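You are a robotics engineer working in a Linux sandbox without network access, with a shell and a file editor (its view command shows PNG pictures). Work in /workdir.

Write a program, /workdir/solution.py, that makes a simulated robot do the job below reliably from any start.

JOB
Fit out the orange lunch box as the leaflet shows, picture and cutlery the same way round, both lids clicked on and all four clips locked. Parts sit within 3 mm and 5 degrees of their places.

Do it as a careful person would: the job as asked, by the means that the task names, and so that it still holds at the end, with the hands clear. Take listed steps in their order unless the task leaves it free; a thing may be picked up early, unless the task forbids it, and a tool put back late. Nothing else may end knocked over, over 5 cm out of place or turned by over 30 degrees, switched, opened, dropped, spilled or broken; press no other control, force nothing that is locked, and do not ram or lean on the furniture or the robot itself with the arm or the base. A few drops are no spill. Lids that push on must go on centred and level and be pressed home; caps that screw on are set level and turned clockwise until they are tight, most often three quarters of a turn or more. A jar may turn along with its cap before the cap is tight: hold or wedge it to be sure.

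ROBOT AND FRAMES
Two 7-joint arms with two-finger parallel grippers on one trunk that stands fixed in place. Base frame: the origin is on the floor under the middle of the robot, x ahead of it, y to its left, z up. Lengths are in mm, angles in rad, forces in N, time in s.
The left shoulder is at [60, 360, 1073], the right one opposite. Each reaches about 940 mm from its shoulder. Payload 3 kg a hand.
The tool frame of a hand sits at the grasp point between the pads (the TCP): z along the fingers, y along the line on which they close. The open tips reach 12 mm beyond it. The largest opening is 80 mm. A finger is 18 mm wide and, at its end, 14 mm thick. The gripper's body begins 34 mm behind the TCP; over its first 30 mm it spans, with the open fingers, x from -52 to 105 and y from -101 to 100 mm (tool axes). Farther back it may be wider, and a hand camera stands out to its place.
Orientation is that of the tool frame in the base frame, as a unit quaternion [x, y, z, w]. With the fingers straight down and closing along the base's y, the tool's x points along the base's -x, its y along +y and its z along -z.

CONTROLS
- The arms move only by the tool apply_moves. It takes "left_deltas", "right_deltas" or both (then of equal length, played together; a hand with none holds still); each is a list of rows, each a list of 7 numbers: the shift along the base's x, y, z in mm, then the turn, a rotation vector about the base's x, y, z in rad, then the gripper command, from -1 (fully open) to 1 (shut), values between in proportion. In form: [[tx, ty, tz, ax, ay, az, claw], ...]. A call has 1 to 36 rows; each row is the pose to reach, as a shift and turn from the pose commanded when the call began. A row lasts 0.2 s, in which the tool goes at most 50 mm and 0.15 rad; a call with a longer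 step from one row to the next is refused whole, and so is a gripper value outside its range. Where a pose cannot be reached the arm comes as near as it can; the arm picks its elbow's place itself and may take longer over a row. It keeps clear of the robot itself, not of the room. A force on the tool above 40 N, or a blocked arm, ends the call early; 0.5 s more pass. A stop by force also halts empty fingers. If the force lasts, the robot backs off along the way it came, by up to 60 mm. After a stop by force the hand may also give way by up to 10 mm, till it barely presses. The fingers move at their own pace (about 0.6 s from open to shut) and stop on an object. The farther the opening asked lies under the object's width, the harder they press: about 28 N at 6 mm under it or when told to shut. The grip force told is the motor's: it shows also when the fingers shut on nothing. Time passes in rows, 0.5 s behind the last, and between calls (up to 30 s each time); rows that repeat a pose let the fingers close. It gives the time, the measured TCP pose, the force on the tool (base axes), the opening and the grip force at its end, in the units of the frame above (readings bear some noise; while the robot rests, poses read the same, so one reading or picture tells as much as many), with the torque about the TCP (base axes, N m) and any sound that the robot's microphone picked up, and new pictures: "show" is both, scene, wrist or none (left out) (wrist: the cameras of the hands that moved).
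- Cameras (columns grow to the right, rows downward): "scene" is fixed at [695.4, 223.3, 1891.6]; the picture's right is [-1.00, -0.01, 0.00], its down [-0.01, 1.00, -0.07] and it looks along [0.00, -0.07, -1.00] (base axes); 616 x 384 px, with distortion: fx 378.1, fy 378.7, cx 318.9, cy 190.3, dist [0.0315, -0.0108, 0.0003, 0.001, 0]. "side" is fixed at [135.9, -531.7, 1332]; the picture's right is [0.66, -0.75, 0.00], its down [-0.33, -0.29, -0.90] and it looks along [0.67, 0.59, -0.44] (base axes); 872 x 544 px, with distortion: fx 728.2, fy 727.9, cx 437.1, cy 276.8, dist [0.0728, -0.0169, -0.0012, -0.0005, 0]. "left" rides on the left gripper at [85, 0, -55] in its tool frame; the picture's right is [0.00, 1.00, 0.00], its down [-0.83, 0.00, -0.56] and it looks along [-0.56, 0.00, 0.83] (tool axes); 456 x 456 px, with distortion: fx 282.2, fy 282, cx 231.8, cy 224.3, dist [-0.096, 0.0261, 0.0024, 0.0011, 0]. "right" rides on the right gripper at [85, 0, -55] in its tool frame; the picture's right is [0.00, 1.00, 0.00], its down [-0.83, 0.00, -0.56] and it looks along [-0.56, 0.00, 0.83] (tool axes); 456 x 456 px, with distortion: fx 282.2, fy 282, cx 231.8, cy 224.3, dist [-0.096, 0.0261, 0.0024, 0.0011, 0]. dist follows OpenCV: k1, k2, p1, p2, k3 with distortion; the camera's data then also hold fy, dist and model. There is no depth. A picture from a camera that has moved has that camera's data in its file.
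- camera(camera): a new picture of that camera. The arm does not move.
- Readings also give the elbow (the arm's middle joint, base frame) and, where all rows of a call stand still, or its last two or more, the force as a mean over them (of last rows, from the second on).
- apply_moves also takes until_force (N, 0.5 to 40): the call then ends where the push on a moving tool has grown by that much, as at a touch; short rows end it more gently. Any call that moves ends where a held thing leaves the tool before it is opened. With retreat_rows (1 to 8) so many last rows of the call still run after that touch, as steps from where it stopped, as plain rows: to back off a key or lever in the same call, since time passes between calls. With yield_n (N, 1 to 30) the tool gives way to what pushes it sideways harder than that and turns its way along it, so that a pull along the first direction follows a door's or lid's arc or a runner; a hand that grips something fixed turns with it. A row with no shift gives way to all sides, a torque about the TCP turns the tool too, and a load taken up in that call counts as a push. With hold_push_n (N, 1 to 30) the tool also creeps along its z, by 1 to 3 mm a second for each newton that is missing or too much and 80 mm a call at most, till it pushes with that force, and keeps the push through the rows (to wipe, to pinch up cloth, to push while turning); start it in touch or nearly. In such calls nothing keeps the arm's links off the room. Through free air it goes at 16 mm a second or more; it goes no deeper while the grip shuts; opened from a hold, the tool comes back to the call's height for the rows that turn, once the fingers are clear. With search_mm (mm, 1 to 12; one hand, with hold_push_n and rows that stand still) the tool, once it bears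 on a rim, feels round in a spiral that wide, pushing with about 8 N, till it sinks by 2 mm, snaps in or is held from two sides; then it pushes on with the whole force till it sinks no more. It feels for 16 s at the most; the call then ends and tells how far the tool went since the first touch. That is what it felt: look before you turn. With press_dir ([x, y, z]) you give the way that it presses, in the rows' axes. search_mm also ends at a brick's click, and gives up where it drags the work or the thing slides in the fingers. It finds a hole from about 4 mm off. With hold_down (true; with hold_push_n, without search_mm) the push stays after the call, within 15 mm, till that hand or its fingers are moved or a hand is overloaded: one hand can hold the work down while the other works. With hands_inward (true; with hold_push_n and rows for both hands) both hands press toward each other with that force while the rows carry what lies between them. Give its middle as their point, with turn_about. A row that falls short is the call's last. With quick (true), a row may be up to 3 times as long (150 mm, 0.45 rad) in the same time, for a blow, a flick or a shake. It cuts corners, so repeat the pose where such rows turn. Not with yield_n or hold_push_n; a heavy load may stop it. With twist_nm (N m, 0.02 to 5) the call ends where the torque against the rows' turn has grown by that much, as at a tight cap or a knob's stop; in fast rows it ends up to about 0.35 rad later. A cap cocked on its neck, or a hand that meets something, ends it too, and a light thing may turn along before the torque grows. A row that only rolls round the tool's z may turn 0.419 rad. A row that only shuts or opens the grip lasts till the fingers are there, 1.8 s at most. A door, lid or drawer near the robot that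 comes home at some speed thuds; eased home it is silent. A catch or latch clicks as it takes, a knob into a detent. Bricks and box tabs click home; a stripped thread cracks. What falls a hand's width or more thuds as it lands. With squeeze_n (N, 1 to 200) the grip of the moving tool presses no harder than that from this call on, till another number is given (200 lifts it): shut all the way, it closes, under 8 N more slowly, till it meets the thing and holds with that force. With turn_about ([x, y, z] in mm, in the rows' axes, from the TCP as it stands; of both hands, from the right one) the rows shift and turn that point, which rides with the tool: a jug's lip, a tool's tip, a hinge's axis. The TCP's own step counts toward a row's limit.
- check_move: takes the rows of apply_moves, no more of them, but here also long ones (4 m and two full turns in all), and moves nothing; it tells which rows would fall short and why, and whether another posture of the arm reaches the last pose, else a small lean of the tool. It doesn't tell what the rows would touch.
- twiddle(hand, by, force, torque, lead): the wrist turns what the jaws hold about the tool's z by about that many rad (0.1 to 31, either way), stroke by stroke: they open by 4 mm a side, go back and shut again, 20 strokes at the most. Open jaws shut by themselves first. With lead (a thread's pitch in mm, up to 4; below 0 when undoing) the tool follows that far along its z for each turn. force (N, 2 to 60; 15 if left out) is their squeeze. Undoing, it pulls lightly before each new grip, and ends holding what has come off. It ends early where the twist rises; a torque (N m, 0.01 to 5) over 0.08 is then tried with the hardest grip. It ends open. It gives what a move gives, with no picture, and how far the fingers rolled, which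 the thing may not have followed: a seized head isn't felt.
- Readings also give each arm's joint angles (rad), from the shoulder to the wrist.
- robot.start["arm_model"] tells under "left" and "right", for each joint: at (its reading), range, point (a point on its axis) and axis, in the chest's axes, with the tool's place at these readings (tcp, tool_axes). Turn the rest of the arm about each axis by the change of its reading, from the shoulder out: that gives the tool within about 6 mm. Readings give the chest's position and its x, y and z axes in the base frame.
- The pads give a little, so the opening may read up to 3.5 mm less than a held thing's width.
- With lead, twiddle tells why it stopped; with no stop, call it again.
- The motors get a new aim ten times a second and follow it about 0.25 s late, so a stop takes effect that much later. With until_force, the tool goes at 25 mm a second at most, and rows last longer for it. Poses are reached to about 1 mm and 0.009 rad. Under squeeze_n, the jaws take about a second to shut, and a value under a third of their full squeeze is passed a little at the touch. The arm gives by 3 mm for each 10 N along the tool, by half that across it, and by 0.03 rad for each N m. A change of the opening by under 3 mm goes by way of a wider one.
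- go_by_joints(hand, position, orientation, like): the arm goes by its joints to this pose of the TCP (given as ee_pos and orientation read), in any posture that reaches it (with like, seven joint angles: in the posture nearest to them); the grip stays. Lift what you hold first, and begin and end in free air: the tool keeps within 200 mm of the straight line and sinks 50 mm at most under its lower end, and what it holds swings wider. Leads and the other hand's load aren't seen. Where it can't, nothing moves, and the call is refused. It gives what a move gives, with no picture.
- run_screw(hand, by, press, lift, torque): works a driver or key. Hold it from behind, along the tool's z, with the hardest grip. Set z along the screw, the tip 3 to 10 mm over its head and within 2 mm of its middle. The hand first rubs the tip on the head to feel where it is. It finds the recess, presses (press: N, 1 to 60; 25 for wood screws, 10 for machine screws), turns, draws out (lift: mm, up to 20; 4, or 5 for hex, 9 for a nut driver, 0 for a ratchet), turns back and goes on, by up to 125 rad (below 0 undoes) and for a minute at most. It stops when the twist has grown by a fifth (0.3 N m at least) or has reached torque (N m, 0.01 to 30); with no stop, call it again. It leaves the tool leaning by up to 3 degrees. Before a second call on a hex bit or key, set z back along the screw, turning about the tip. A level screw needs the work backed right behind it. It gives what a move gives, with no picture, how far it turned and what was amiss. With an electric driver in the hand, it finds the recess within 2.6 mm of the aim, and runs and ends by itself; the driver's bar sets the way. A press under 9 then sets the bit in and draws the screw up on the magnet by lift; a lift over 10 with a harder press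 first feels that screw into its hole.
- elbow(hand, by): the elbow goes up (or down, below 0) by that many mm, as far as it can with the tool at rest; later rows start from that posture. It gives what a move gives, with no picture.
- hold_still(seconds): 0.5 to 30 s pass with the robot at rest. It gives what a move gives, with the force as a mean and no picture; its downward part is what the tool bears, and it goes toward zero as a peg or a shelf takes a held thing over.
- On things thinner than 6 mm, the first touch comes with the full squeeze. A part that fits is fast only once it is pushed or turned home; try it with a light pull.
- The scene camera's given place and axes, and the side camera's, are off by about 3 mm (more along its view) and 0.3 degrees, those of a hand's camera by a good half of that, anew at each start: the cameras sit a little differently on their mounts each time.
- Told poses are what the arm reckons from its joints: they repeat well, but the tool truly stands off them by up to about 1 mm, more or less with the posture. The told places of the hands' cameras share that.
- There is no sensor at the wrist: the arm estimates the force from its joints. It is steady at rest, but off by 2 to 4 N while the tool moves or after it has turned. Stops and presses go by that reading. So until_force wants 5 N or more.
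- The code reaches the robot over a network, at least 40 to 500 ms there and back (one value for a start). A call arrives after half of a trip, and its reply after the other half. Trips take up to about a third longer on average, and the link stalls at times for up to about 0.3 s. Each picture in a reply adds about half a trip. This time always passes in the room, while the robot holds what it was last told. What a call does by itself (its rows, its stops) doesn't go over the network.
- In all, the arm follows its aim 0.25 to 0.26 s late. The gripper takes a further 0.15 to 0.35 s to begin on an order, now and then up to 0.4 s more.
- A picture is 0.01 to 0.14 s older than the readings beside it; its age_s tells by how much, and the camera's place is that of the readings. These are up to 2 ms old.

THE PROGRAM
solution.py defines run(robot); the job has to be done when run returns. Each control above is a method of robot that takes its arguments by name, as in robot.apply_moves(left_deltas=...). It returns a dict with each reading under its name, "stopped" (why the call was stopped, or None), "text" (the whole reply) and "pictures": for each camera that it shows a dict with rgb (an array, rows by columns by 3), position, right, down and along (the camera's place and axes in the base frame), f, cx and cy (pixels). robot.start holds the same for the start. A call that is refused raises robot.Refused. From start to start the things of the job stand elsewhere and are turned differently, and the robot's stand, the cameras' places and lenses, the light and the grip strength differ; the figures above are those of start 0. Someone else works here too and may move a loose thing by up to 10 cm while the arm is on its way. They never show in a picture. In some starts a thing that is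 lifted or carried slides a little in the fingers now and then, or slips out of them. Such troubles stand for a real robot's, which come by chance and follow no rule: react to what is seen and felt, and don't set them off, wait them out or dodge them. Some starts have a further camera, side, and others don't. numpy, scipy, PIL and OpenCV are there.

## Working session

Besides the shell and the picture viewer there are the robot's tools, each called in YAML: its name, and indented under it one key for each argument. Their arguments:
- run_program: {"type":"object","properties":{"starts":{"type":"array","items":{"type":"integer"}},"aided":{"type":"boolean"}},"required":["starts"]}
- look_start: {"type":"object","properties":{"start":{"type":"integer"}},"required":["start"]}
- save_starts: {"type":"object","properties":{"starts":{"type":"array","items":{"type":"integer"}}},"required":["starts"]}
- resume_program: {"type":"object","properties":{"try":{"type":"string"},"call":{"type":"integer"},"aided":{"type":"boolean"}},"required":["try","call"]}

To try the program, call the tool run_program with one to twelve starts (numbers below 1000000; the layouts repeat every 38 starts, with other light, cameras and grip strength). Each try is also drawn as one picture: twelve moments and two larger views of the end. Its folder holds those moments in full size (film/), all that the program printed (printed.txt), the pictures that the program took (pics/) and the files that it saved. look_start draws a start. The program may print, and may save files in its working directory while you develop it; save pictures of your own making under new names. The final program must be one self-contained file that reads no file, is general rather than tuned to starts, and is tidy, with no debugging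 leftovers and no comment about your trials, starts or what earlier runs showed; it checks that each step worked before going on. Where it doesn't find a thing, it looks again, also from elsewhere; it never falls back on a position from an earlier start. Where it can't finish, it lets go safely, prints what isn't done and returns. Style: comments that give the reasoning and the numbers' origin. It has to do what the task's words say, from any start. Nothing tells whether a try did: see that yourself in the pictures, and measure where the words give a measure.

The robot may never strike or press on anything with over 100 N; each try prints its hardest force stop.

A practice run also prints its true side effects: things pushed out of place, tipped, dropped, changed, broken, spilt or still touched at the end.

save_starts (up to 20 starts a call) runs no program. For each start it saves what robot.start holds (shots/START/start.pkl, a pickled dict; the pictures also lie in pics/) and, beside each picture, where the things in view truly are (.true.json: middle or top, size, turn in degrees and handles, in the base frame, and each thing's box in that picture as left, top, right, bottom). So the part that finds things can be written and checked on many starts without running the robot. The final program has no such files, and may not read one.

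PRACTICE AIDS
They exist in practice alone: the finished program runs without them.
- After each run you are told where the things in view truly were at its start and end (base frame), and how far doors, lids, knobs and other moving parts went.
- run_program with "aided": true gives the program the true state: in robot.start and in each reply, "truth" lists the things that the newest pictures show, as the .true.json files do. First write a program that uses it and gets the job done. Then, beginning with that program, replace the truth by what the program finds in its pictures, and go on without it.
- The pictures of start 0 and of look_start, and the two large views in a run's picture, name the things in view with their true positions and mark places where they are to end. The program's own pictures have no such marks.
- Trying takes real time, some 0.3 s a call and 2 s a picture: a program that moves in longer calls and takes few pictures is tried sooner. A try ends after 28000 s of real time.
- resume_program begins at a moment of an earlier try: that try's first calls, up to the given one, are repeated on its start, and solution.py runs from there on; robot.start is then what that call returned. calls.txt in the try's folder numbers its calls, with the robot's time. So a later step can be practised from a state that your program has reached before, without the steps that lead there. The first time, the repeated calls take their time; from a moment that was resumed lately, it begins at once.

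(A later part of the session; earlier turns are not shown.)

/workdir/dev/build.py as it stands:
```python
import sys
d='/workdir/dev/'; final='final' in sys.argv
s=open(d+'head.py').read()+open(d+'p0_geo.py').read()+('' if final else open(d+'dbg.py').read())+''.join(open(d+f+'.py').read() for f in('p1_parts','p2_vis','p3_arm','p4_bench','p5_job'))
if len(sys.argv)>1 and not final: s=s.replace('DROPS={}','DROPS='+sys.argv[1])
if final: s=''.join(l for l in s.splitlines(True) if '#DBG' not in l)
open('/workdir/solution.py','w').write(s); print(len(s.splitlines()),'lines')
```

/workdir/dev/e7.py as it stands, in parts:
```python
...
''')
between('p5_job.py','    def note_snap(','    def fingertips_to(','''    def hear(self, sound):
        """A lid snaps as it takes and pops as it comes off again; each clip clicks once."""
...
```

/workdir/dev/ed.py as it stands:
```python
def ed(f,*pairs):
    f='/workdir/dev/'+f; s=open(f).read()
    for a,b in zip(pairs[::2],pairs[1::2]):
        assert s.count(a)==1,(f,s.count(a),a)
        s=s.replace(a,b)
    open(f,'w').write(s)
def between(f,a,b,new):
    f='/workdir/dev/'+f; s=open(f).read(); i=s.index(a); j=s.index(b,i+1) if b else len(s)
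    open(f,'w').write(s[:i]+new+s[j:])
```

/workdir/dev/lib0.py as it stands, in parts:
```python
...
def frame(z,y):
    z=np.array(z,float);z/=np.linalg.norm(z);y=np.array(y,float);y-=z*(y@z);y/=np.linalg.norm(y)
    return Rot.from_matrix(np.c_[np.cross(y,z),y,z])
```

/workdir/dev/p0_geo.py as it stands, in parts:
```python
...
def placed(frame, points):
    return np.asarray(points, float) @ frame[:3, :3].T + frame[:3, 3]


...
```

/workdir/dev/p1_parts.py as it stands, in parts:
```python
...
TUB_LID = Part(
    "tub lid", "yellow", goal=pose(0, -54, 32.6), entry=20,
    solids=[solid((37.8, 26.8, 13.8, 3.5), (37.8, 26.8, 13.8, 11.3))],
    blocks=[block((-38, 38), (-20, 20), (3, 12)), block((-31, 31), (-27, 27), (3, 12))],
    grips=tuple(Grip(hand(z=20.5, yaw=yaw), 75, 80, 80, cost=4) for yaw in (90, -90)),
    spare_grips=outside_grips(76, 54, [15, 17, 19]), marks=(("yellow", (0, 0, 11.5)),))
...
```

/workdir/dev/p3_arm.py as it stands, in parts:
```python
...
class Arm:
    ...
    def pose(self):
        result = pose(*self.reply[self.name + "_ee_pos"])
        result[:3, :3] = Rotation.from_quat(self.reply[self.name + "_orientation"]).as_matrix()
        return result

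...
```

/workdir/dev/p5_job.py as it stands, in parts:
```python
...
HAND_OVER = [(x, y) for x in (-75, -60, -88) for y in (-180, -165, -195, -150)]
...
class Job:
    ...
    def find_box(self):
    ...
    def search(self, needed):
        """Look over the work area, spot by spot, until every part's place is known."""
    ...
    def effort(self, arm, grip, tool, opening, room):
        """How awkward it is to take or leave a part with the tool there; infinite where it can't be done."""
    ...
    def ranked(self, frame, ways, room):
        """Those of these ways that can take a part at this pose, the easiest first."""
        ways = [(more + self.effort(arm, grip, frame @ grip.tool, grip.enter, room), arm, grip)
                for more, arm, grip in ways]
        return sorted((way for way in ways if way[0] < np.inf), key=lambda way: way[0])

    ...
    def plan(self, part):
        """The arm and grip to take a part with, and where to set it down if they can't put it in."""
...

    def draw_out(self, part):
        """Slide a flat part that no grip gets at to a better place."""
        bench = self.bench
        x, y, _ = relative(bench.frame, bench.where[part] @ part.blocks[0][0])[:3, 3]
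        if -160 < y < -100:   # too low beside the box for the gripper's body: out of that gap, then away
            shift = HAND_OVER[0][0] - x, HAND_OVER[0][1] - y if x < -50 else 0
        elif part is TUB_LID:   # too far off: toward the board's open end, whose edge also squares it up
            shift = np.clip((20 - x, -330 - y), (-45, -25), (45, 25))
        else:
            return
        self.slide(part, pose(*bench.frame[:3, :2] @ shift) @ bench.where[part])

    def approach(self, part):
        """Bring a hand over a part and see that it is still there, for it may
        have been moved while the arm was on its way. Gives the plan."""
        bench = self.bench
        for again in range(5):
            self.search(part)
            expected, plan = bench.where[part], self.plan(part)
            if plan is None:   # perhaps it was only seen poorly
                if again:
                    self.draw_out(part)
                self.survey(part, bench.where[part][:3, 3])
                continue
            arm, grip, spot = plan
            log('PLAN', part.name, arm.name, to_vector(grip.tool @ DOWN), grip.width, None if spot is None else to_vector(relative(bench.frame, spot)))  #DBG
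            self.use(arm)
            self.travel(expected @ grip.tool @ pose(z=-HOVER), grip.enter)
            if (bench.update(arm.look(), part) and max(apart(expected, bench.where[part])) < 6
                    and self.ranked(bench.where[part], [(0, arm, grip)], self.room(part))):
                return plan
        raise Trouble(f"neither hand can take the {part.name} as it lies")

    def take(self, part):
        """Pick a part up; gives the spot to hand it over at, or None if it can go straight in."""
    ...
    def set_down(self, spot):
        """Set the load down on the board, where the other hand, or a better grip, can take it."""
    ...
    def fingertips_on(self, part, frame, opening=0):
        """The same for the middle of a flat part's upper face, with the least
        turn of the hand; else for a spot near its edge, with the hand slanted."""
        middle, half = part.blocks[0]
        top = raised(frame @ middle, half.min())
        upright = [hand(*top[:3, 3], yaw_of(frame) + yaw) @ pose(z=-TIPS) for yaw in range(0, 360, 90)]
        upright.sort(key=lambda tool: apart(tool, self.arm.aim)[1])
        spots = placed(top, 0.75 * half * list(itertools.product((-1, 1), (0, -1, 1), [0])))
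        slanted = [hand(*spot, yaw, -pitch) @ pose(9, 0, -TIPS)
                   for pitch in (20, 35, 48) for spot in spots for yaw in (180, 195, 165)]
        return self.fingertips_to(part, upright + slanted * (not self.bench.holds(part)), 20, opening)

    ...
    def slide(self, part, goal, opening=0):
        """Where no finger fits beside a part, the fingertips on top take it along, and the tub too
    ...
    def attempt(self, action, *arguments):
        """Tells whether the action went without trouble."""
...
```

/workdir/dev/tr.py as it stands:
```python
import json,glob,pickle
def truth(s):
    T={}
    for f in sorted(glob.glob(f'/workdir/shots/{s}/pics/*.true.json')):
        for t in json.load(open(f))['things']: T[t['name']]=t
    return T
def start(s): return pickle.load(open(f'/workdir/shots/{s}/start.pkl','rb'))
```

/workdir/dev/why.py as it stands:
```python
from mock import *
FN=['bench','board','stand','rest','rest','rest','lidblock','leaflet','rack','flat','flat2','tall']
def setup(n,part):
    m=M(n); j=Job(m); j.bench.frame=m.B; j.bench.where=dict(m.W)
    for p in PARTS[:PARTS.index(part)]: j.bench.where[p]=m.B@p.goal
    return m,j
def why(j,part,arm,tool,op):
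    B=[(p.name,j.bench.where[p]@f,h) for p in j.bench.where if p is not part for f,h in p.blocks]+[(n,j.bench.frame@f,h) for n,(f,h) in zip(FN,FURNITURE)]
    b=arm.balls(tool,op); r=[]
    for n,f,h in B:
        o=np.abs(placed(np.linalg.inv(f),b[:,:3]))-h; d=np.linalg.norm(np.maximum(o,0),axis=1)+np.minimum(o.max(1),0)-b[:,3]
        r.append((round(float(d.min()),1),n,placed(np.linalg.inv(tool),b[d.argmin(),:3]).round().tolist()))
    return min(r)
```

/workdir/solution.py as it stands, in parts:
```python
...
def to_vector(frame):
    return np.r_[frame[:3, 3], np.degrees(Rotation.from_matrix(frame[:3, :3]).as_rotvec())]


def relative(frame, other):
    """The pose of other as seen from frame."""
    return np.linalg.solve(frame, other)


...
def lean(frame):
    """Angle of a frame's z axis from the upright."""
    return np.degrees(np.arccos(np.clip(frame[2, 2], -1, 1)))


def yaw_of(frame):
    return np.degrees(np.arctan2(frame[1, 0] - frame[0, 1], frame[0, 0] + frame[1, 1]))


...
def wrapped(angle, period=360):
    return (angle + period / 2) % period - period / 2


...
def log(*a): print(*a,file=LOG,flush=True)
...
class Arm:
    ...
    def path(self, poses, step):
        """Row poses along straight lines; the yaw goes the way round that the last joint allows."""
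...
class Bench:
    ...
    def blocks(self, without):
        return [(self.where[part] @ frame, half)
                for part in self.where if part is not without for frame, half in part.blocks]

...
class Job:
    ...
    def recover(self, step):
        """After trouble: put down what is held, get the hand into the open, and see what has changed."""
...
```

run_program:
  starts: [169,33,35]
  aided: true

```text
start 169: the program crashed; ended at 312 s after 153 calls; force stops 0; side effects: none; picture: runs/059_start169/film.png
truly, at the start (base frame, mm): lunch box divider middle [780.0, -25.0, 791.0], turned -90.0 degrees; pickle tub middle [821.0, -100.0, 785.0], turned -90.0 degrees; small spoon middle [747.0, -150.0, 784.0], turned -90.0 degrees; small fork middle [705.0, -150.0, 783.0], turned -90.0 degrees; pickle tub lid middle [908.0, -200.0, 768.0], turned 60.0 degrees; balloon lunch box lid middle [775.0, 385.0, 799.0], turned -90.0 degrees; orange lunch box right end clip middle [775.0, 271.0, 805.0], turned to 110.0 degrees (shut 0.0, open 110.0); orange lunch box near side clip middle [700.0, 385.0, 805.0], turned to 110.0 degrees (shut 0.0, open 110.0); orange lunch box middle [785.0, 135.0, 794.0], turned -90.0 degrees; lunch box work board middle [765.0, 135.0, 779.0], turned -90.0 degrees; orange lunch box far side clip middle [850.0, 385.0, 805.0], turned to 110.0 degrees (shut 0.0, open 110.0); orange lunch box left end clip middle [775.0, 498.0, 805.0], turned to 110.0 degrees (shut 0.0, open 110.0); lunch box leaflet middle [979.0, 149.0, 893.0], turned -90.0 degrees; purple lunch box left end clip middle [795.0, -480.0, 932.0], turned to -0.0 degrees (shut 0.0, open 110.0)
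truly, at the end (base frame, mm): lunch box divider middle [780.0, -25.0, 791.0], turned -90.0 degrees; pickle tub middle [821.0, -100.0, 785.0], turned -90.0 degrees; small spoon middle [747.0, -150.0, 784.0], turned -90.0 degrees; small fork middle [705.0, -150.0, 783.0], turned -90.0 degrees; pickle tub lid middle [904.0, -209.0, 769.0], turned 41.0 degrees; balloon lunch box lid middle [775.0, 385.0, 799.0], turned -90.0 degrees; wrapped steel spoon middle [1038.0, -204.0, 764.0], turned -127.0 degrees; polythene bag middle [1015.0, -351.0, 773.0], its own corners [[1018.0, -271.0, 785.0], [1069.0, -384.0, 774.0], [1030.0, -424.0, 760.0], [1056.0, -308.0, 772.0]], 53% lying open; purple lunch box left end clip middle [795.0, -480.0, 932.0], turned to -0.0 degrees (shut 0.0, open 110.0); green bottle header middle [1143.0, -247.0, 761.0], its own corners [[1107.0, -204.0, 760.0], [1126.0, -300.0, 760.0], [1179.0, -290.0, 760.0], [1160.0, -194.0, 760.0]], 100% lying open; small spoon label middle [1110.0, -109.0, 761.0], its own corners [[1103.0, -76.0, 760.0], [1076.0, -112.0, 760.0], [1116.0, -142.0, 760.0], [1143.0, -106.0, 760.0]], 100% lying open; fridge bottle middle [1207.0, -331.0, 798.0], turned -79.0 degrees; purple lunch box middle [800.0, -580.0, 915.0], turned -87.0 degrees; purple lunch box lid middle [800.0, -580.0, 941.0], turned -87.0 degrees; purple lunch box near side clip middle [735.0, -584.0, 932.0], turned to -0.0 degrees (shut 0.0, open 110.0); white basket handle middle [1159.0, -476.0, 897.0], turned to -0.0 degrees (shut 0.0, open 180.0)
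truly, parts that move: orange lunch box right end clip turns from 0 (shut) to 110 (open) degrees: 110 at the start, 110 to 110 on the way, 110 at the end; orange lunch box near side clip turns from 0 (shut) to 110 (open) degrees: 110 at the start, 109.9 to 110 on the way, 109.9 at the end; orange lunch box far side clip turns from 0 (shut) to 110 (open) degrees: 110 at the start, 110 to 110 on the way, 110 at the end; orange lunch box left end clip turns from 0 (shut) to 110 (open) degrees: 110 at the start, 110 to 110 on the way, 110 at the end; purple lunch box left end clip turns from 0 (shut) to 110 (open) degrees: -0 at the start, -0 to -0 on the way, -0 at the end; purple lunch box near side clip turns from 0 (shut) to 110 (open) degrees: -0 at the start, -0 to -0 on the way, -0 at the end; pink lunch box right end clip turns from 0 (shut) to 110 (open) degrees: -0 at the start, -0 to -0 on the way, -0 at the end; right bench cupboard door turns from 0 (shut) to 108 (open) degrees: 0 at the start, 0 to 0 on the way, 0 at the end
Traceback (most recent call last):
  File "solution.py", line 1579, in run
    spot=j.take(TUB_LID)
  File "solution.py", line 1295, in take
    arm, grip, spot = self.approach(part)
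                      ~~~~~~~~~~~~~^^^^^^
  File "solution.py", line 1290, in approach
    raise Trouble(f"neither hand can take the {part.name} as it lies")
<run_path>.Trouble: neither hand can take the tub lid as it lies

start 33: the program crashed; ended at 104 s after 65 calls; force stops 0; side effects: none; picture: runs/059_start33/film.png
truly, at the start (base frame, mm): lunch box divider middle [780.0, 75.0, 791.0], turned -90.0 degrees; pickle tub middle [791.0, -176.0, 781.0], turned 45.0 degrees; small spoon middle [747.0, -50.0, 784.0], turned -90.0 degrees; small fork middle [705.0, -50.0, 783.0], turned -90.0 degrees; pickle tub lid middle [894.0, -98.0, 771.0], turned -157.0 degrees; balloon lunch box lid middle [775.0, 485.0, 799.0], turned -90.0 degrees; orange lunch box middle [785.0, 235.0, 794.0], turned -90.0 degrees; purple lunch box left end clip middle [795.0, -380.0, 932.0], turned to -0.0 degrees (shut 0.0, open 110.0); lunch box work board middle [765.0, 235.0, 779.0], turned -90.0 degrees; orange lunch box right end clip middle [775.0, 371.0, 805.0], turned to 110.0 degrees (shut 0.0, open 110.0); orange lunch box near side clip middle [700.0, 485.0, 805.0], turned to 110.0 degrees (shut 0.0, open 110.0); purple lunch box near side clip middle [735.0, -484.0, 932.0], turned to -0.0 degrees (shut 0.0, open 110.0); purple lunch box lid middle [800.0, -480.0, 941.0], turned -87.0 degrees; purple lunch box middle [800.0, -480.0, 915.0], turned -87.0 degrees; lunch box leaflet middle [979.0, 249.0, 893.0], turned -90.0 degrees; orange lunch box far side clip middle [850.0, 485.0, 805.0], turned to 110.0 degrees (shut 0.0, open 110.0)
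truly, at the end (base frame, mm): lunch box divider middle [780.0, 75.0, 791.0], turned -90.0 degrees; pickle tub middle [790.0, -180.0, 781.0], turned 46.0 degrees; small spoon middle [747.0, -50.0, 784.0], turned -90.0 degrees; small fork middle [705.0, -50.0, 783.0], turned -90.0 degrees; pickle tub lid middle [949.0, -126.0, 766.0], turned -35.0 degrees; balloon lunch box lid middle [775.0, 485.0, 799.0], turned -90.0 degrees; purple lunch box left end clip middle [795.0, -380.0, 932.0], turned to -0.0 degrees (shut 0.0, open 110.0); purple lunch box lid middle [800.0, -480.0, 941.0], turned -87.0 degrees; purple lunch box middle [800.0, -480.0, 915.0], turned -87.0 degrees; purple lunch box near side clip middle [735.0, -484.0, 932.0], turned to -0.0 degrees (shut 0.0, open 110.0); polythene bag middle [1015.0, -251.0, 773.0], its own corners [[1018.0, -171.0, 785.0], [1069.0, -284.0, 774.0], [1030.0, -324.0, 760.0], [1056.0, -208.0, 772.0]], 53% lying open; wrapped steel spoon middle [1038.0, -104.0, 764.0], turned -127.0 degrees; orange lunch box near side clip middle [700.0, 485.0, 805.0], turned to 110.0 degrees (shut 0.0, open 110.0); green bottle header middle [1143.0, -147.0, 761.0], its own corners [[1107.0, -104.0, 760.0], [1126.0, -200.0, 760.0], [1179.0, -190.0, 760.0], [1160.0, -94.0, 760.0]], 100% lying open; white basket handle middle [1159.0, -376.0, 897.0], turned to -0.0 degrees (shut 0.0, open 180.0); red picnic basket clip middle [1107.0, -447.0, 877.0], turned to -0.0 degrees (shut 0.0, open 110.0)
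truly, parts that move: purple lunch box left end clip turns from 0 (shut) to 110 (open) degrees: -0 at the start, -0 to -0 on the way, -0 at the end; orange lunch box right end clip turns from 0 (shut) to 110 (open) degrees: 110 at the start, 110 to 110 on the way, 110 at the end; orange lunch box near side clip turns from 0 (shut) to 110 (open) degrees: 110 at the start, 110 to 110 on the way, 110 at the end; purple lunch box near side clip turns from 0 (shut) to 110 (open) degrees: -0 at the start, -0 to -0 on the way, -0 at the end; orange lunch box far side clip turns from 0 (shut) to 110 (open) degrees: 110 at the start, 110 to 110 on the way, 110 at the end; orange lunch box left end clip turns from 0 (shut) to 110 (open) degrees: 110 at the start, 110 to 110 on the way, 110 at the end; pink lunch box near side clip turns from 0 (shut) to 110 (open) degrees: -0 at the start, -0 to -0 on the way, -0 at the end; right bench cupboard door turns from 0 (shut) to 108 (open) degrees: 0 at the start, 0 to 0 on the way, 0 at the end
the fingertips can't get there
Traceback (most recent call last):
  File "solution.py", line 1579, in run
    spot=j.take(TUB_LID)
  File "solution.py", line 1295, in take
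    arm, grip, spot = self.approach(part)
                      ~~~~~~~~~~~~~^^^^^^
  File "solution.py", line 1280, in approach
    self.draw_out(part)
    ~~~~~~~~~~~~~^^^^^^
  File "solution.py", line 1269, in draw_out
    self.slide(part, pose(*bench.frame[:3, :2] @ shift) @ bench.where[part])
    ~~~~~~~~~~^^^^^^^^^^^^^^^^^^^^^^^^^^^^^^^^^^^^^^^^^^^^^^^^^^^^^^^^^^^^^^
  File "solution.py", line 1470, in slide
    arm.feel(self.fingertips_on(part, at, opening), beyond=6)
             ~~~~~~~~~~~~~~~~~~^^^^^^^^^^^^^^^^^^^
  File "solution.py", line 1455, in fingertips_on
    return self.fingertips_to(part, upright + slanted * (not self.bench.holds(part)), 20, opening)
           ~~~~~~~~~~~~~~~~~~^^^^^^^^^^^^^^^^^^^^^^^^^^^^^^^^^^^^^^^^^^^^^^^^^^^^^^^^^^^^^^^^^^^^^
  File "solution.py", line 1443, in fingertips_to
    raise Trouble("the fingertips can't get there")
<run_path>.Trouble: the fingertips can't get there

start 35: the program ran to its end; ended at 157 s after 87 calls; force stops 0; side effects: none; picture: runs/059_start35/film.png
truly, at the start (base frame, mm): lunch box divider middle [780.0, 75.0, 791.0], turned -90.0 degrees; pickle tub middle [889.0, -10.0, 782.0], turned 76.0 degrees; small spoon middle [747.0, -50.0, 784.0], turned -90.0 degrees; small fork middle [705.0, -50.0, 783.0], turned -90.0 degrees; pickle tub lid middle [855.0, -124.0, 775.0], turned 48.0 degrees; balloon lunch box lid middle [775.0, 485.0, 799.0], turned -90.0 degrees; purple lunch box left end clip middle [795.0, -380.0, 932.0], turned to -0.0 degrees (shut 0.0, open 110.0); orange lunch box middle [785.0, 235.0, 794.0], turned -90.0 degrees; orange lunch box right end clip middle [775.0, 371.0, 805.0], turned to 110.0 degrees (shut 0.0, open 110.0); lunch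 box work board middle [765.0, 235.0, 779.0], turned -90.0 degrees; purple lunch box near side clip middle [735.0, -484.0, 932.0], turned to -0.0 degrees (shut 0.0, open 110.0); orange lunch box near side clip middle [700.0, 485.0, 805.0], turned to 110.0 degrees (shut 0.0, open 110.0); purple lunch box lid middle [800.0, -480.0, 941.0], turned -87.0 degrees; purple lunch box middle [800.0, -480.0, 915.0], turned -87.0 degrees; purple lunch box far side clip middle [864.0, -477.0, 932.0], turned to -0.0 degrees (shut 0.0, open 110.0); orange lunch box far side clip middle [850.0, 485.0, 805.0], turned to 110.0 degrees (shut 0.0, open 110.0)
truly, at the end (base frame, mm): lunch box divider middle [780.0, 75.0, 791.0], turned -90.0 degrees; pickle tub middle [889.0, -10.0, 782.0], turned 76.0 degrees; small spoon middle [747.0, -50.0, 784.0], turned -90.0 degrees; small fork middle [705.0, -50.0, 783.0], turned -90.0 degrees; pickle tub lid middle [698.0, 39.0, 775.0], turned 90.0 degrees; balloon lunch box lid middle [775.0, 485.0, 799.0], turned -90.0 degrees; orange lunch box middle [785.0, 235.0, 794.0], turned -90.0 degrees; lunch box work board middle [765.0, 235.0, 779.0], turned -90.0 degrees; lunch box leaflet middle [979.0, 249.0, 893.0], turned -90.0 degrees; orange lunch box right end clip middle [775.0, 371.0, 805.0], turned to 109.9 degrees (shut 0.0, open 110.0); wrapped steel spoon middle [1038.0, -104.0, 764.0], turned -127.0 degrees; orange lunch box near side clip middle [700.0, 485.0, 805.0], turned to 109.9 degrees (shut 0.0, open 110.0); small spoon label middle [1110.0, -9.0, 761.0], its own corners [[1103.0, 24.0, 760.0], [1076.0, -12.0, 760.0], [1116.0, -42.0, 760.0], [1143.0, -6.0, 760.0]], 100% lying open; polythene bag middle [1015.0, -251.0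, 773.0], its own corners [[1018.0, -171.0, 785.0], [1069.0, -284.0, 774.0], [1030.0, -324.0, 760.0], [1056.0, -208.0, 772.0]], 53% lying open; purple lunch box left end clip middle [795.0, -380.0, 932.0], turned to -0.0 degrees (shut 0.0, open 110.0); right bench cupboard door middle [741.0, 71.0, 398.0], turned to 0.0 degrees (shut 0.0, open 108.0)
truly, parts that move: purple lunch box left end clip turns from 0 (shut) to 110 (open) degrees: -0 at the start, -0 to -0 on the way, -0 at the end; orange lunch box right end clip turns from 0 (shut) to 110 (open) degrees: 110 at the start, 109.9 to 110 on the way, 109.9 at the end; purple lunch box near side clip turns from 0 (shut) to 110 (open) degrees: -0 at the start, -0 to -0 on the way, -0 at the end; orange lunch box near side clip turns from 0 (shut) to 110 (open) degrees: 110 at the start, 109.9 to 110 on the way, 109.9 at the end; purple lunch box far side clip turns from 0 (shut) to 110 (open) degrees: -0 at the start, -0 to -0 on the way, -0 at the end; orange lunch box far side clip turns from 0 (shut) to 110 (open) degrees: 110 at the start, 110 to 110 on the way, 110 at the end; orange lunch box left end clip turns from 0 (shut) to 110 (open) degrees: 110 at the start, 110 to 110 on the way, 110 at the end; pink lunch box near side clip turns from 0 (shut) to 110 (open) degrees: -0 at the start, -0 to -0 on the way, -0 at the end
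```

```bash
cd /workdir/dev && for s in 169 33 35; do echo == $s; ./lg 059_start$s | awk '/^STEP|^END/{on=1} on' | sed -E "s/^ LOOK ([0-9]+).*\| (tlid [^|]*).*/ L\1 \2/" | grep -E "^STEP|^END|TROUBLE|PLAN|tips room|TOUCH|^ L[0-9]" | awk '/^ L[0-9]/{k=$0; sub(/^ L[0-9]+/,"",k); if(k==p) next; p=k} {print}' | cut -c1-170; done
```

```text
== 169
STEP draw [122. -335.3 -3.7 5.1 1.7 150.7]
 tips room 11.8
 46.4 r [94.9 -334.3 23.4] e-27 yaw 179.8 [-0.2 -20.2] err [-0.2 0 4.6] F -1.6 0.9 1.0 w 0.0 28.3 TOUCH16
 L2 tlid 908 -202 768 y146 t4 
STEP draw [122.2 -337.2 -9. 0 0 146.4]
 tips room 5.9
 95.2 r [95. -333.8 23.3] e-15 yaw 179.9 [0.1 -20.1] err [0.2 0 11.9] F 0.3 1.4 2.0 w 0.0 27.7 TOUCH7
 96.9 r [94.8 -333.7 23.3] e-16 yaw 179.9 [0.1 -20.1] err [0 0.1 11.9] F 0.7 0.0 -0.3 w 0.0 27.2 TOUCH4
 L5 tlid 906 -202 769 y144 t4 
END [120.4 -337. -4.2 4.5 0.7 144.3]
 tips room 5.2
 164.3 r [93.6 -332.3 23.3] e-16 yaw 179.9 [0.1 -19.9] err [-0.3 0 11.9] F 0.1 0.0 0.0 w 0.0 28.9 TOUCH9
 165.8 r [93.6 -332.3 23.4] e-17 yaw 179.9 [0.1 -19.9] err [-0.3 0 12.] F -0.1 -0.1 0.5 w 0.0 28.9 TOUCH4
 L11 tlid 906 -205 769 y138 t4 
 tips room 5.0
 215.4 r [94. -332.1 23.4] e-24 yaw 179.9 [0.1 -19.9] err [0.3 -0.2 12.] F -1.6 -0.4 2.8 w 0.0 28.8 TOUCH7
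 217.1 r [94. -332. 23.4] e-24 yaw 179.9 [0.1 -19.9] err [0.3 -0.1 12.] F -0.5 0.4 -0.6 w 0.0 28.7 TOUCH4
 L14 tlid 905 -206 769 y136 t4 
 tips room 10.2
 267.8 r [93.2 -331.3 23.4] e-8 yaw 179.9 [0.1 -20.1] err [-0.1 0.2 5.5] F 0.6 0.4 2.0 w 0.0 19.4 TOUCH15
 L17 tlid 904 -209 769 y131 t4 
PLAN tub lid right [0 9. 15.8 -31.3 -31.3 -86.] 75 [-88. -165. 0 0 0 120.]
== 33
STEP draw [109.3 -334. -3.3 9.5 6.1 111.9]
 tips room 6.3
 43.5 r [108.8 -366.3 22.1] e-18 yaw 179.6 [0.1 -35.2] err [0.1 -0.5 4.1] F -1.6 0.4 1.0 w 0.0 33.7 TOUCH16
 L2 tlid 949 -126 766 y55 t180 
STEP draw [164. -361.9 -9. 0 0 54.5]
TROUBLE the fingertips can't get there
END [163.9 -361.8 -5.7 4.7 5.3 53.6]
== 35
STEP draw [68.7 -360.6 0 0 0 138.2]
 tips room 12.0
 51.2 r [86.1 -390.3 26.] e-31 yaw -179.9 [0 -19.8] err [0.3 0.1 5.6] F 1.3 -1.2 2.1 w 0.0 27.9 TOUCH16
 L2 tlid 828 -109 775 y140 t0 
STEP draw [41.3 -344.8 0 0 0 139.5]
 tips room 12.0
 104.0 r [68.3 -362.8 25.9] e-26 yaw 179.8 [-0.3 -20.] err [-0.4 0.2 5.5] F 0.3 1.8 0.8 w 0.0 28.6 TOUCH15
 L5 tlid 808 -96 775 y140 t0 
END [21.8 -331.5 0 0 0 139.8]
PLAN tub lid right [0 0 15.2 -7.9 -7.9 -89.8] 75 [-88. -195. 0 0 0 180.]
 L9 tlid 698 39 846 y180 t2 
 154.5 r [-86.7 -195.9 14.8] e-36 yaw 89.8 [9.7 1.9] err [0.4 -0.3 4.5] F 0.7 1.8 1.3 w 75.0 36.7 TOUCH11
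```

```bash
cd /workdir/dev && cat > t.py <<'EOF'
from why import *
np.set_printoptions(suppress=True,precision=0,linewidth=200)
for n in (11,15,33):
    m,j=setup(n,TUB_LID); b=j.bench
    for y in (-330,-380):
      out=[]
      for yaw in range(0,180,10):
        F=pose(0,y,-9,yaw); ext=-placed(F,np.vstack(TUB_LID.solids))[:,0].min()
        b.where[TUB_LID]=b.frame@pose(88+ext)@F
        out.append('%d%s'%(yaw,'+' if j.plan(TUB_LID) else '.'))
      print(n,b.frame[:2,3],y,*out)
EOF
python3 t.py
```

```text
11 [785. 135.] -330 0+ 10+ 20+ 30+ 40. 50. 60+ 70+ 80+ 90+ 100+ 110+ 120+ 130. 140. 150+ 160+ 170+
11 [785. 135.] -380 0+ 10+ 20+ 30+ 40. 50. 60+ 70+ 80+ 90+ 100+ 110+ 120+ 130. 140+ 150+ 160+ 170+
15 [785. 185.] -330 0+ 10+ 20+ 30. 40. 50. 60. 70+ 80+ 90+ 100+ 110+ 120. 130. 140. 150. 160+ 170+
15 [785. 185.] -380 0+ 10+ 20+ 30+ 40. 50. 60+ 70+ 80+ 90+ 100+ 110+ 120+ 130. 140. 150+ 160+ 170+
33 [785. 235.] -330 0+ 10+ 20+ 30+ 40. 50. 60. 70. 80. 90+ 100+ 110. 120. 130. 140. 150. 160. 170.
33 [785. 235.] -380 0+ 10+ 20+ 30. 40. 50. 60. 70+ 80+ 90+ 100+ 110+ 120. 130. 140. 150. 160+ 170+
```

```bash
cd /workdir/dev && cat > /tmp/e.py <<'EOF'
import sys; sys.path.insert(0,'/workdir/dev')
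from ed import *
between('p5_job.py','    def draw_out(self, part):','    def approach(self, part):','''    def draw_out(self, part):
        """Slide a flat part that no grip gets at to a better place."""
        bench, at = self.bench, self.bench.where[part]
        x, y, _ = relative(bench.frame, at @ part.blocks[0][0])[:3, 3]
        if -160 < y < -100:   # too low beside the box for the gripper's body: out of that gap, then away
            shift, turn = (HAND_OVER[0][0] - x, HAND_OVER[0][1] - y if x < -50 else 0), 0
        elif part is TUB_LID and x > 110 and lean(at) < 1:   # one that leans would flip under the fingers
            # Too far behind the board: up to its corner, and square to the arm.
            shift, turn = np.clip((128 - x, -380 - y), -40, 40), np.clip(wrapped(5 - yaw_of(at), 90), -20, 20)
        else:
            return
        self.slide(part, pose(*bench.frame[:3, :2] @ shift) @ at @ pose(yaw=turn))

''')
ed('p5_job.py','for yaw in (180, 195, 165)]','for yaw in (170, 185)]')
EOF
python3 /tmp/e.py && python3 build.py && cat >> ../solution.py <<'EOF'

def run(robot):
    global WRIST_RANGE
    j=Job(robot); j.find_box(); j.search(TUB_LID); b=j.bench; arm=j.arms[1]
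    # stage: put the lid as far out as a slanted grip can
    room=j.room(TUB_LID); at=b.where[TUB_LID]; best=None
    for _,a,g in j.ranked(at,[(0,arm,g) for g in TUB_LID.spare_grips],room):
        for x in (185,170,160,150):
            for yaw in (30,150,-30,-150):
                s=b.frame@pose(x,-320,-9,yaw)
                if (best is None or x>best[0]) and j.effort(arm,g,s@g.tool,g.leave,room)<np.inf: best=x,g,s
    plan=j.plan; j.plan=lambda p:(arm,best[1],best[2]); j.set_down(j.take(TUB_LID)); j.plan=plan
    while j.plan(TUB_LID): WRIST_RANGE=250,WRIST_RANGE[1]-5
    WRIST_RANGE=250,WRIST_RANGE[1]-5
    log('STEP draw', to_vector(relative(j.bench.frame,j.bench.where[TUB_LID])),WRIST_RANGE)
    j.attempt(lambda: j.set_down(j.take(TUB_LID)))
EOF
```

```text
1571 lines
```

run_program:
  starts: [26,20]
  aided: true

```text
start 26: the program crashed; ended at 39 s after 24 calls; force stops 0; side effects: none; picture: runs/060_start26/film.png
truly, at the start (base frame, mm): lunch box divider middle [730.0, 25.0, 791.0], turned -90.0 degrees; pickle tub middle [743.0, -275.0, 776.0], turned -51.0 degrees; small spoon middle [697.0, -100.0, 784.0], turned -90.0 degrees; small fork middle [655.0, -100.0, 783.0], turned -90.0 degrees; pickle tub lid middle [811.0, -65.0, 775.0], turned -95.0 degrees; balloon lunch box lid middle [725.0, 435.0, 799.0], turned -90.0 degrees; purple lunch box left end clip middle [745.0, -430.0, 932.0], turned to -0.0 degrees (shut 0.0, open 110.0); purple lunch box near side clip middle [685.0, -534.0, 932.0], turned to -0.0 degrees (shut 0.0, open 110.0); orange lunch box right end clip middle [725.0, 321.0, 805.0], turned to 110.0 degrees (shut 0.0, open 110.0); purple lunch box lid middle [750.0, -530.0, 941.0],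 turned -87.0 degrees; orange lunch box middle [735.0, 185.0, 794.0], turned -90.0 degrees; purple lunch box middle [750.0, -530.0, 915.0], turned -87.0 degrees; lunch box work board middle [715.0, 185.0, 779.0], turned -90.0 degrees; orange lunch box near side clip middle [650.0, 435.0, 805.0], turned to 110.0 degrees (shut 0.0, open 110.0); orange lunch box far side clip middle [800.0, 435.0, 805.0], turned to 110.0 degrees (shut 0.0, open 110.0); lunch box leaflet middle [929.0, 199.0, 893.0], turned -90.0 degrees
truly, at the end (base frame, mm): lunch box divider middle [730.0, 25.0, 791.0], turned -90.0 degrees; pickle tub middle [743.0, -275.0, 776.0], turned -51.0 degrees; small spoon middle [697.0, -100.0, 784.0], turned -90.0 degrees; small fork middle [655.0, -100.0, 783.0], turned -90.0 degrees; pickle tub lid middle [799.0, -64.0, 775.0], turned -96.0 degrees; balloon lunch box lid middle [725.0, 435.0, 799.0], turned -90.0 degrees; wrapped steel spoon middle [988.0, -154.0, 764.0], turned -127.0 degrees; orange lunch box middle [735.0, 185.0, 794.0], turned -90.0 degrees; lunch box work board middle [715.0, 185.0, 779.0], turned -90.0 degrees; lunch box leaflet middle [929.0, 199.0, 893.0], turned -90.0 degrees; small spoon label middle [1060.0, -59.0, 761.0], its own corners [[1053.0, -26.0, 760.0], [1026.0, -62.0, 760.0], [1066.0, -92.0, 760.0], [1093.0, -56.0, 760.0]], 100% lying open; polythene bag middle [965.0, -301.0, 773.0], its own corners [[968.0, -221.0, 785.0], [1019.0, -334.0, 774.0], [980.0, -374.0, 760.0], [1006.0, -258.0, 772.0]], 53% lying open; orange lunch box near side clip middle [650.0, 435.0, 805.0], turned to 110.0 degrees (shut 0.0, open 110.0); green bottle header middle [1093.0, -197.0, 761.0], its own corners [[1057.0, -154.0,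 760.0], [1076.0, -250.0, 760.0], [1129.0, -240.0, 760.0], [1110.0, -144.0, 760.0]], 100% lying open; pink lunch box right end clip middle [1067.0, 166.0, 870.0], turned to -0.0 degrees (shut 0.0, open 110.0); purple lunch box left end clip middle [745.0, -430.0, 932.0], turned to -0.0 degrees (shut 0.0, open 110.0)
truly, parts that move: purple lunch box left end clip turns from 0 (shut) to 110 (open) degrees: -0 at the start, -0 to -0 on the way, -0 at the end; purple lunch box near side clip turns from 0 (shut) to 110 (open) degrees: -0 at the start, -0 to -0 on the way, -0 at the end; orange lunch box right end clip turns from 0 (shut) to 110 (open) degrees: 110 at the start, 110 to 110 on the way, 110 at the end; orange lunch box near side clip turns from 0 (shut) to 110 (open) degrees: 110 at the start, 110 to 110 on the way, 110 at the end; orange lunch box far side clip turns from 0 (shut) to 110 (open) degrees: 110 at the start, 110 to 110 on the way, 110 at the end; pink lunch box right end clip turns from 0 (shut) to 110 (open) degrees: -0 at the start, -0 to -0 on the way, -0 at the end; right bench cupboard door turns from 0 (shut) to 108 (open) degrees: 0 at the start, 0 to 0 on the way, 0 at the end; orange lunch box left end clip turns from 0 (shut) to 110 (open) degrees: 110 at the start, 110 to 110 on the way, 110 at the end
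Traceback (most recent call last):
  File "solution.py", line 1583, in run
    plan=j.plan; j.plan=lambda p:(arm,best[1],best[2]); j.set_down(j.take(TUB_LID)); j.plan=plan
                                                                   ~~~~~~^^^^^^^^^
  File "solution.py", line 1320, in take
    arm.move(arm.aim @ pose(z=(CARRY - 15) / arm.aim[2, 2]), step=25)   # back the way the hand came
    ~~~~~~~~^^^^^^^^^^^^^^^^^^^^^^^^^^^^^^^^^^^^^^^^^^^^^^^^^^^^^^^^^
  File "solution.py", line 728, in move
    self.follow(rows)
    ~~~~~~~~~~~^^^^^^
  File "solution.py", line 724, in follow
    raise Trouble(f"the {self.name} arm did not get there: {stopped or 'out of reach'}")
<run_path>.Trouble: the right arm did not get there: stopped in row 3 (right hand): the held thing left the tool; the commanded pose is now the measured one

start 20: the program crashed; ended at 35 s after 19 calls; force stops 0; side effects: lb board is still touched; picture: runs/060_start20/film.png
truly, at the start (base frame, mm): lunch box divider middle [730.0, -25.0, 791.0], turned -90.0 degrees; pickle tub middle [786.0, -120.0, 785.0], turned -83.0 degrees; small spoon middle [697.0, -150.0, 784.0], turned -90.0 degrees; small fork middle [655.0, -150.0, 783.0], turned -90.0 degrees; pickle tub lid middle [753.0, -295.0, 766.0], turned 84.0 degrees; balloon lunch box lid middle [725.0, 385.0, 799.0], turned -90.0 degrees; purple lunch box left end clip middle [745.0, -480.0, 932.0], turned to -0.0 degrees (shut 0.0, open 110.0); orange lunch box right end clip middle [725.0, 271.0, 805.0], turned to 110.0 degrees (shut 0.0, open 110.0); orange lunch box middle [735.0, 135.0, 794.0], turned -90.0 degrees; lunch box work board middle [715.0, 135.0, 779.0], turned -90.0 degrees; orange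 lunch box near side clip middle [650.0, 385.0, 805.0], turned to 110.0 degrees (shut 0.0, open 110.0); purple lunch box near side clip middle [685.0, -584.0, 932.0], turned to -0.0 degrees (shut 0.0, open 110.0); purple lunch box lid middle [750.0, -580.0, 941.0], turned -87.0 degrees; purple lunch box middle [750.0, -580.0, 915.0], turned -87.0 degrees; orange lunch box far side clip middle [800.0, 385.0, 805.0], turned to 110.0 degrees (shut 0.0, open 110.0); purple lunch box far side clip middle [814.0, -577.0, 932.0], turned to -0.0 degrees (shut 0.0, open 110.0)
truly, at the end (base frame, mm): lunch box divider middle [730.0, -25.0, 791.0], turned -90.0 degrees; pickle tub middle [786.0, -120.0, 785.0], turned -82.0 degrees; small spoon middle [697.0, -150.0, 784.0], turned -90.0 degrees; small fork middle [655.0, -150.0, 783.0], turned -90.0 degrees; pickle tub lid middle [753.0, -295.0, 766.0], turned 84.0 degrees; balloon lunch box lid middle [725.0, 385.0, 799.0], turned -90.0 degrees; polythene bag middle [965.0, -351.0, 773.0], its own corners [[968.0, -271.0, 785.0], [1019.0, -384.0, 774.0], [980.0, -424.0, 760.0], [1006.0, -308.0, 772.0]], 53% lying open; purple lunch box left end clip middle [745.0, -480.0, 932.0], turned to -0.0 degrees (shut 0.0, open 110.0); wrapped steel spoon middle [988.0, -204.0, 764.0], turned -127.0 degrees; purple lunch box middle [750.0, -580.0, 915.0], turned -87.0 degrees; purple lunch box lid middle [750.0, -580.0, 941.0], turned -87.0 degrees; purple lunch box far side clip middle [814.0, -577.0, 932.0], turned to -0.0 degrees (shut 0.0, open 110.0); purple lunch box near side clip middle [685.0, -584.0, 932.0], turned to -0.0 degrees (shut 0.0, open 110.0); orange lunch box near side clip middle [650.0, 385.0, 805.0], turned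 to 110.0 degrees (shut 0.0, open 110.0); green bottle header middle [1093.0, -247.0, 761.0], its own corners [[1057.0, -204.0, 760.0], [1076.0, -300.0, 760.0], [1129.0, -290.0, 760.0], [1110.0, -194.0, 760.0]], 100% lying open; small spoon label middle [1060.0, -109.0, 761.0], its own corners [[1053.0, -76.0, 760.0], [1026.0, -112.0, 760.0], [1066.0, -142.0, 760.0], [1093.0, -106.0, 760.0]], 100% lying open
truly, parts that move: purple lunch box left end clip turns from 0 (shut) to 110 (open) degrees: -0 at the start, -0 to -0 on the way, -0 at the end; orange lunch box right end clip turns from 0 (shut) to 110 (open) degrees: 110 at the start, 110 to 110 on the way, 110 at the end; orange lunch box near side clip turns from 0 (shut) to 110 (open) degrees: 110 at the start, 110 to 110 on the way, 110 at the end; purple lunch box near side clip turns from 0 (shut) to 110 (open) degrees: -0 at the start, -0 to -0 on the way, -0 at the end; orange lunch box far side clip turns from 0 (shut) to 110 (open) degrees: 110 at the start, 110 to 110 on the way, 110 at the end; purple lunch box far side clip turns from 0 (shut) to 110 (open) degrees: -0 at the start, -0 to -0 on the way, -0 at the end; orange lunch box left end clip turns from 0 (shut) to 110 (open) degrees: 110 at the start, 110 to 110 on the way, 110 at the end; right bench cupboard door turns from 0 (shut) to 108 (open) degrees: 0 at the start, 0 to 0 on the way, 0 at the end
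Traceback (most recent call last):
  File "solution.py", line 1583, in run
    plan=j.plan; j.plan=lambda p:(arm,best[1],best[2]); j.set_down(j.take(TUB_LID)); j.plan=plan
                                                                   ~~~~~~^^^^^^^^^
  File "solution.py", line 1303, in take
    raise Trouble(f"the fingers met something over the {part.name}")
<run_path>.Trouble: the fingers met something over the tub lid
```

```bash
cd /workdir/dev && for s in 26 20; do echo == $s; ./lg 060_start$s | awk '/^STEP|^END/{on=1} on' | sed -E "s/^ LOOK ([0-9]+).*\| (tlid [^|]*).*/ L\1 \2/" | grep -E "^STEP|^END|TROUBLE|PLAN|tips room|TOUCH|triang|^ L[0-9]" | awk '/^ L[0-9]/{k=$0; sub(/^ L[0-9]+/,"",k); if(k==p) next; p=k} {print}' | cut -c1-170; done
```

```text
== 26
== 20
```

```bash
cd /workdir/dev && for s in 26 20; do echo == $s; ./lg 060_start$s | awk '/^PLAN/{on=1} on' | sed -E "s/^ LOOK ([0-9]+).*\| (tlid [^|]*).*/ L\1 \2/" | cut -c1-170; done
```

```text
== 26
PLAN tub lid right [20 0 15.4 31.3 0 177.3] 53 [150 -320 -9. 0 0 -150.]
 29.1 r [28.5 -245.6 91.3] e0 yaw -4.7 [-1.3 -19.7] err [-0.1 0 0.7] F 0.0 -1.7 -0.1 w 68.0 0.1
 L2 tlid 811 -65 775 y-5 t0 
 measure tub lid free 0.99 flat 0.98 seen 1.00 [75.6 -249.1 0 0 0 175.3] free-flat [-0.2 0 0.5 -0.2 0.3 -0.]
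 31.0 r [47.7 -246.3 38.] e1 yaw -4.7 [-1.7 -20.] err [0.4 0.6 0.] F -0.6 -1.3 0.5 w 68.0 0.1
 33.7 r [55.7 -247. 16.1] e1 yaw -4.7 [-1.4 -20.] err [0.2 0.6 0.7] F 1.2 -0.3 3.5 w 68.0 0.0
 35.4 r [56. -246.9 15.9] e1 yaw -5.0 [-1.3 -20.1] err [0.5 0.7 0.5] F 1.8 1.0 2.6 w 53.1 31.2
 36.6 r [55.2 -246.6 34.5] e1 yaw -5.0 [-1.8 -20.2] err [-0.3 1. -0.9] F 0.0 0.3 -0.8 w 53.1 31.0
 38.6 r [35.3 -244.7 89.6] e2 yaw -4.9 [-1.8 -20.1] err [-0.1 1. -0.6] F 0.9 0.1 -0.2 w 0.0 23.7 stopped in row 3 (right hand): the held thing left the tool; the commande
== 20
PLAN tub lid right [10 0 17.6 46.6 0 173.9] 53 [160 -320 -9. 0 0 -150.]
 29.7 r [-31.2 -423.7 77.5] e28 yaw -5.9 [-3.4 -29.9] err [0.8 0.6 -0.4] F 0.9 -0.4 0.4 w 68.0 0.0
 L2 tlid 753 -295 766 y174 t0 
 measure tub lid free 0.96 flat 0.97 seen 1.00 [17.9 -429.2 -9. 0 0 174.1] free-flat [-0.2 0 0.5 -0.1 0.3 -0.]
 31.2 r [-4. -426.6 30.3] e28 yaw -5.9 [-3.1 -29.9] err [0.6 0.3 0.9] F 0.1 1.7 0.9 w 68.0 0.2
 33.4 r [3.8 -426.8 14.8] e27 yaw -5.9 [-2.9 -29.9] err [-3.5 1.3 6.2] F 0.1 -1.9 -0.5 w 68.0 0.1 TOUCH8
 34.8 r [4.3 -426.6 14.6] e27 yaw -5.9 [-2.9 -29.9] err [-3. 1.5 6.] F 0.3 0.2 0.3 w 68.0 0.0 TOUCH3
```

```bash
cd /workdir/dev && python3 build.py && cat >> ../solution.py <<'EOF'

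def run(robot):
    global WRIST_RANGE
    j=Job(robot); j.find_box(); j.search(TUB_LID); b=j.bench; arm=j.arms[1]
    def stage():
        room=j.room(TUB_LID); at=b.where[TUB_LID]; best=None
        for _,a,g in j.ranked(at,[(0,arm,g) for g in TUB_LID.spare_grips if abs(g.tool[0,3])<15 and g.tool[2,3]<16.5],room):
            for x in (170,160,150,145):
                for yaw in (30,150,-30,-150):
                    s=b.frame@pose(x,-320,-9,yaw)
                    if (best is None or x>best[0]) and j.effort(arm,g,s@g.tool,g.leave,room)<np.inf: best=x,g,s
        j.plan=lambda p:(arm,best[1],best[2]); j.set_down(j.take(TUB_LID))
    for k in range(3):
        if j.attempt(stage): break
        j.recover(TUB_LID)
    del j.plan
    while j.plan(TUB_LID): WRIST_RANGE=250,WRIST_RANGE[1]-5
    WRIST_RANGE=250,WRIST_RANGE[1]-5
    log('STEP draw', to_vector(relative(j.bench.frame,j.bench.where[TUB_LID])),WRIST_RANGE)
    j.attempt(lambda: j.set_down(j.take(TUB_LID)))
EOF
```

```text
1571 lines
```

run_program:
  starts: [26]
  aided: true

```text
start 26: the program crashed; ended at 26 s after 17 calls; force stops 0; side effects: none; picture: runs/061_start26/film.png
truly, at the start (base frame, mm): lunch box divider middle [730.0, 25.0, 791.0], turned -90.0 degrees; pickle tub middle [743.0, -275.0, 776.0], turned -51.0 degrees; small spoon middle [697.0, -100.0, 784.0], turned -90.0 degrees; small fork middle [655.0, -100.0, 783.0], turned -90.0 degrees; pickle tub lid middle [811.0, -65.0, 775.0], turned -95.0 degrees; balloon lunch box lid middle [725.0, 435.0, 799.0], turned -90.0 degrees; purple lunch box left end clip middle [745.0, -430.0, 932.0], turned to -0.0 degrees (shut 0.0, open 110.0); purple lunch box near side clip middle [685.0, -534.0,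 932.0], turned to -0.0 degrees (shut 0.0, open 110.0); orange lunch box right end clip middle [725.0, 321.0, 805.0], turned to 110.0 degrees (shut 0.0, open 110.0); purple lunch box lid middle [750.0, -530.0, 941.0], turned -87.0 degrees; orange lunch box middle [735.0, 185.0, 794.0], turned -90.0 degrees; purple lunch box middle [750.0, -530.0, 915.0], turned -87.0 degrees; lunch box work board middle [715.0, 185.0, 779.0], turned -90.0 degrees; orange lunch box near side clip middle [650.0, 435.0, 805.0], turned to 110.0 degrees (shut 0.0, open 110.0); orange lunch box far side clip middle [800.0, 435.0, 805.0], turned to 110.0 degrees (shut 0.0, open 110.0); lunch box leaflet middle [929.0, 199.0, 893.0], turned -90.0 degrees
truly, at the end (base frame, mm): lunch box divider middle [730.0, 25.0, 791.0], turned -90.0 degrees; pickle tub middle [743.0, -275.0, 776.0], turned -51.0 degrees; small spoon middle [697.0, -100.0, 784.0], turned -90.0 degrees; small fork middle [655.0, -100.0, 783.0], turned -90.0 degrees; pickle tub lid middle [811.0, -65.0, 775.0], turned -95.0 degrees; balloon lunch box lid middle [725.0, 435.0, 799.0], turned -90.0 degrees; purple lunch box left end clip middle [745.0, -430.0, 932.0], turned to -0.0 degrees (shut 0.0, open 110.0); wrapped steel spoon middle [988.0, -154.0, 764.0], turned -127.0 degrees; polythene bag middle [965.0, -301.0, 773.0], its own corners [[968.0, -221.0, 785.0], [1019.0, -334.0, 774.0], [980.0, -374.0, 760.0], [1006.0, -258.0, 772.0]], 53% lying open; orange lunch box near side clip middle [650.0, 435.0, 805.0], turned to 110.0 degrees (shut 0.0, open 110.0); orange lunch box middle [735.0, 185.0, 794.0], turned -90.0 degrees; small spoon label middle [1060.0, -59.0, 761.0], its own corners [[1053.0, -26.0, 760.0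], [1026.0, -62.0, 760.0], [1066.0, -92.0, 760.0], [1093.0, -56.0, 760.0]], 100% lying open; purple lunch box lid middle [750.0, -530.0, 941.0], turned -87.0 degrees; purple lunch box middle [750.0, -530.0, 915.0], turned -87.0 degrees; purple lunch box near side clip middle [685.0, -534.0, 932.0], turned to -0.0 degrees (shut 0.0, open 110.0); green bottle header middle [1093.0, -197.0, 761.0], its own corners [[1057.0, -154.0, 760.0], [1076.0, -250.0, 760.0], [1129.0, -240.0, 760.0], [1110.0, -144.0, 760.0]], 100% lying open
truly, parts that move: purple lunch box left end clip turns from 0 (shut) to 110 (open) degrees: -0 at the start, -0 to -0 on the way, -0 at the end; purple lunch box near side clip turns from 0 (shut) to 110 (open) degrees: -0 at the start, -0 to -0 on the way, -0 at the end; orange lunch box right end clip turns from 0 (shut) to 110 (open) degrees: 110 at the start, 110 to 110 on the way, 110 at the end; orange lunch box near side clip turns from 0 (shut) to 110 (open) degrees: 110 at the start, 110 to 110 on the way, 110 at the end; orange lunch box far side clip turns from 0 (shut) to 110 (open) degrees: 110 at the start, 110 to 110 on the way, 110 at the end; pink lunch box right end clip turns from 0 (shut) to 110 (open) degrees: -0 at the start, -0 to -0 on the way, -0 at the end; right bench cupboard door turns from 0 (shut) to 108 (open) degrees: 0 at the start, 0 to 0 on the way, 0 at the end; orange lunch box left end clip turns from 0 (shut) to 110 (open) degrees: 110 at the start, 110 to 110 on the way, 110 at the end
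Traceback (most recent call last):
  File "solution.py", line 1585, in run
    if j.attempt(stage): break
       ~~~~~~~~~^^^^^^^
  File "solution.py", line 1546, in attempt
    action(*arguments)
    ~~~~~~^^^^^^^^^^^^
  File "solution.py", line 1583, in stage
    j.plan=lambda p:(arm,best[1],best[2]); j.set_down(j.take(TUB_LID))
                                                      ~~~~~~^^^^^^^^^
  File "solution.py", line 1296, in take
    arm, grip, spot = self.approach(part)
                      ~~~~~~~~~~~~~^^^^^^
  File "solution.py", line 1278, in approach
    expected, plan = bench.where[part], self.plan(part)
                                        ~~~~~~~~~^^^^^^
  File "solution.py", line 1583, in <lambda>
    j.plan=lambda p:(arm,best[1],best[2]); j.set_down(j.take(TUB_LID))
                         ~~~~^^^
TypeError: 'NoneType' object is not subscriptable
```

```bash
cd /workdir/dev && for s in 26; do echo == $s; ./lg 061_start$s | awk '/^PLAN|^END/{on=1} on' | sed -E "s/^ LOOK ([0-9]+).*\| (tlid [^|]*).*/ L\1 \2/" | grep -E "^STEP|^END|TROUBLE|PLAN|tips room|TOUCH|triang|^ L[0-9]" | awk '/^ L[0-9]/{k=$0; sub(/^ L[0-9]+/,"",k); if(k==p) next; p=k} {print}' | cut -c1-170; done
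```

```text
== 26
```

```bash
cd /workdir/dev && sed -i 's/ if abs(g.tool\[0,3\])<15 and g.tool\[2,3\]<16.5\]/]/' ../solution.py && timeout 300 python3 mock.py 26 2>&1 | tail -3; grep -E "PLAN|STEP|tips" /tmp/mock/log.txt | head
```

```text
neither hand can take the tub lid as it lies
26 divider 142.1 tub 406.3 tub lid 308.2 fork 326.7 spoon 326.3 box lid 251.1 calls 94 pics 19 17 s
  tips room 0.0
PLAN tub lid right [ 20.   -0.   15.4  31.3  -0.  177.3] 53 [ 150. -320.   -9.   -0.   -0. -150.]
STEP draw [ 150.  -320.    -8.6    0.     0.  -150. ] (250, 670)
  tips room 12.0
  tips room 12.0
  tips room 12.0
  tips room 12.0
```

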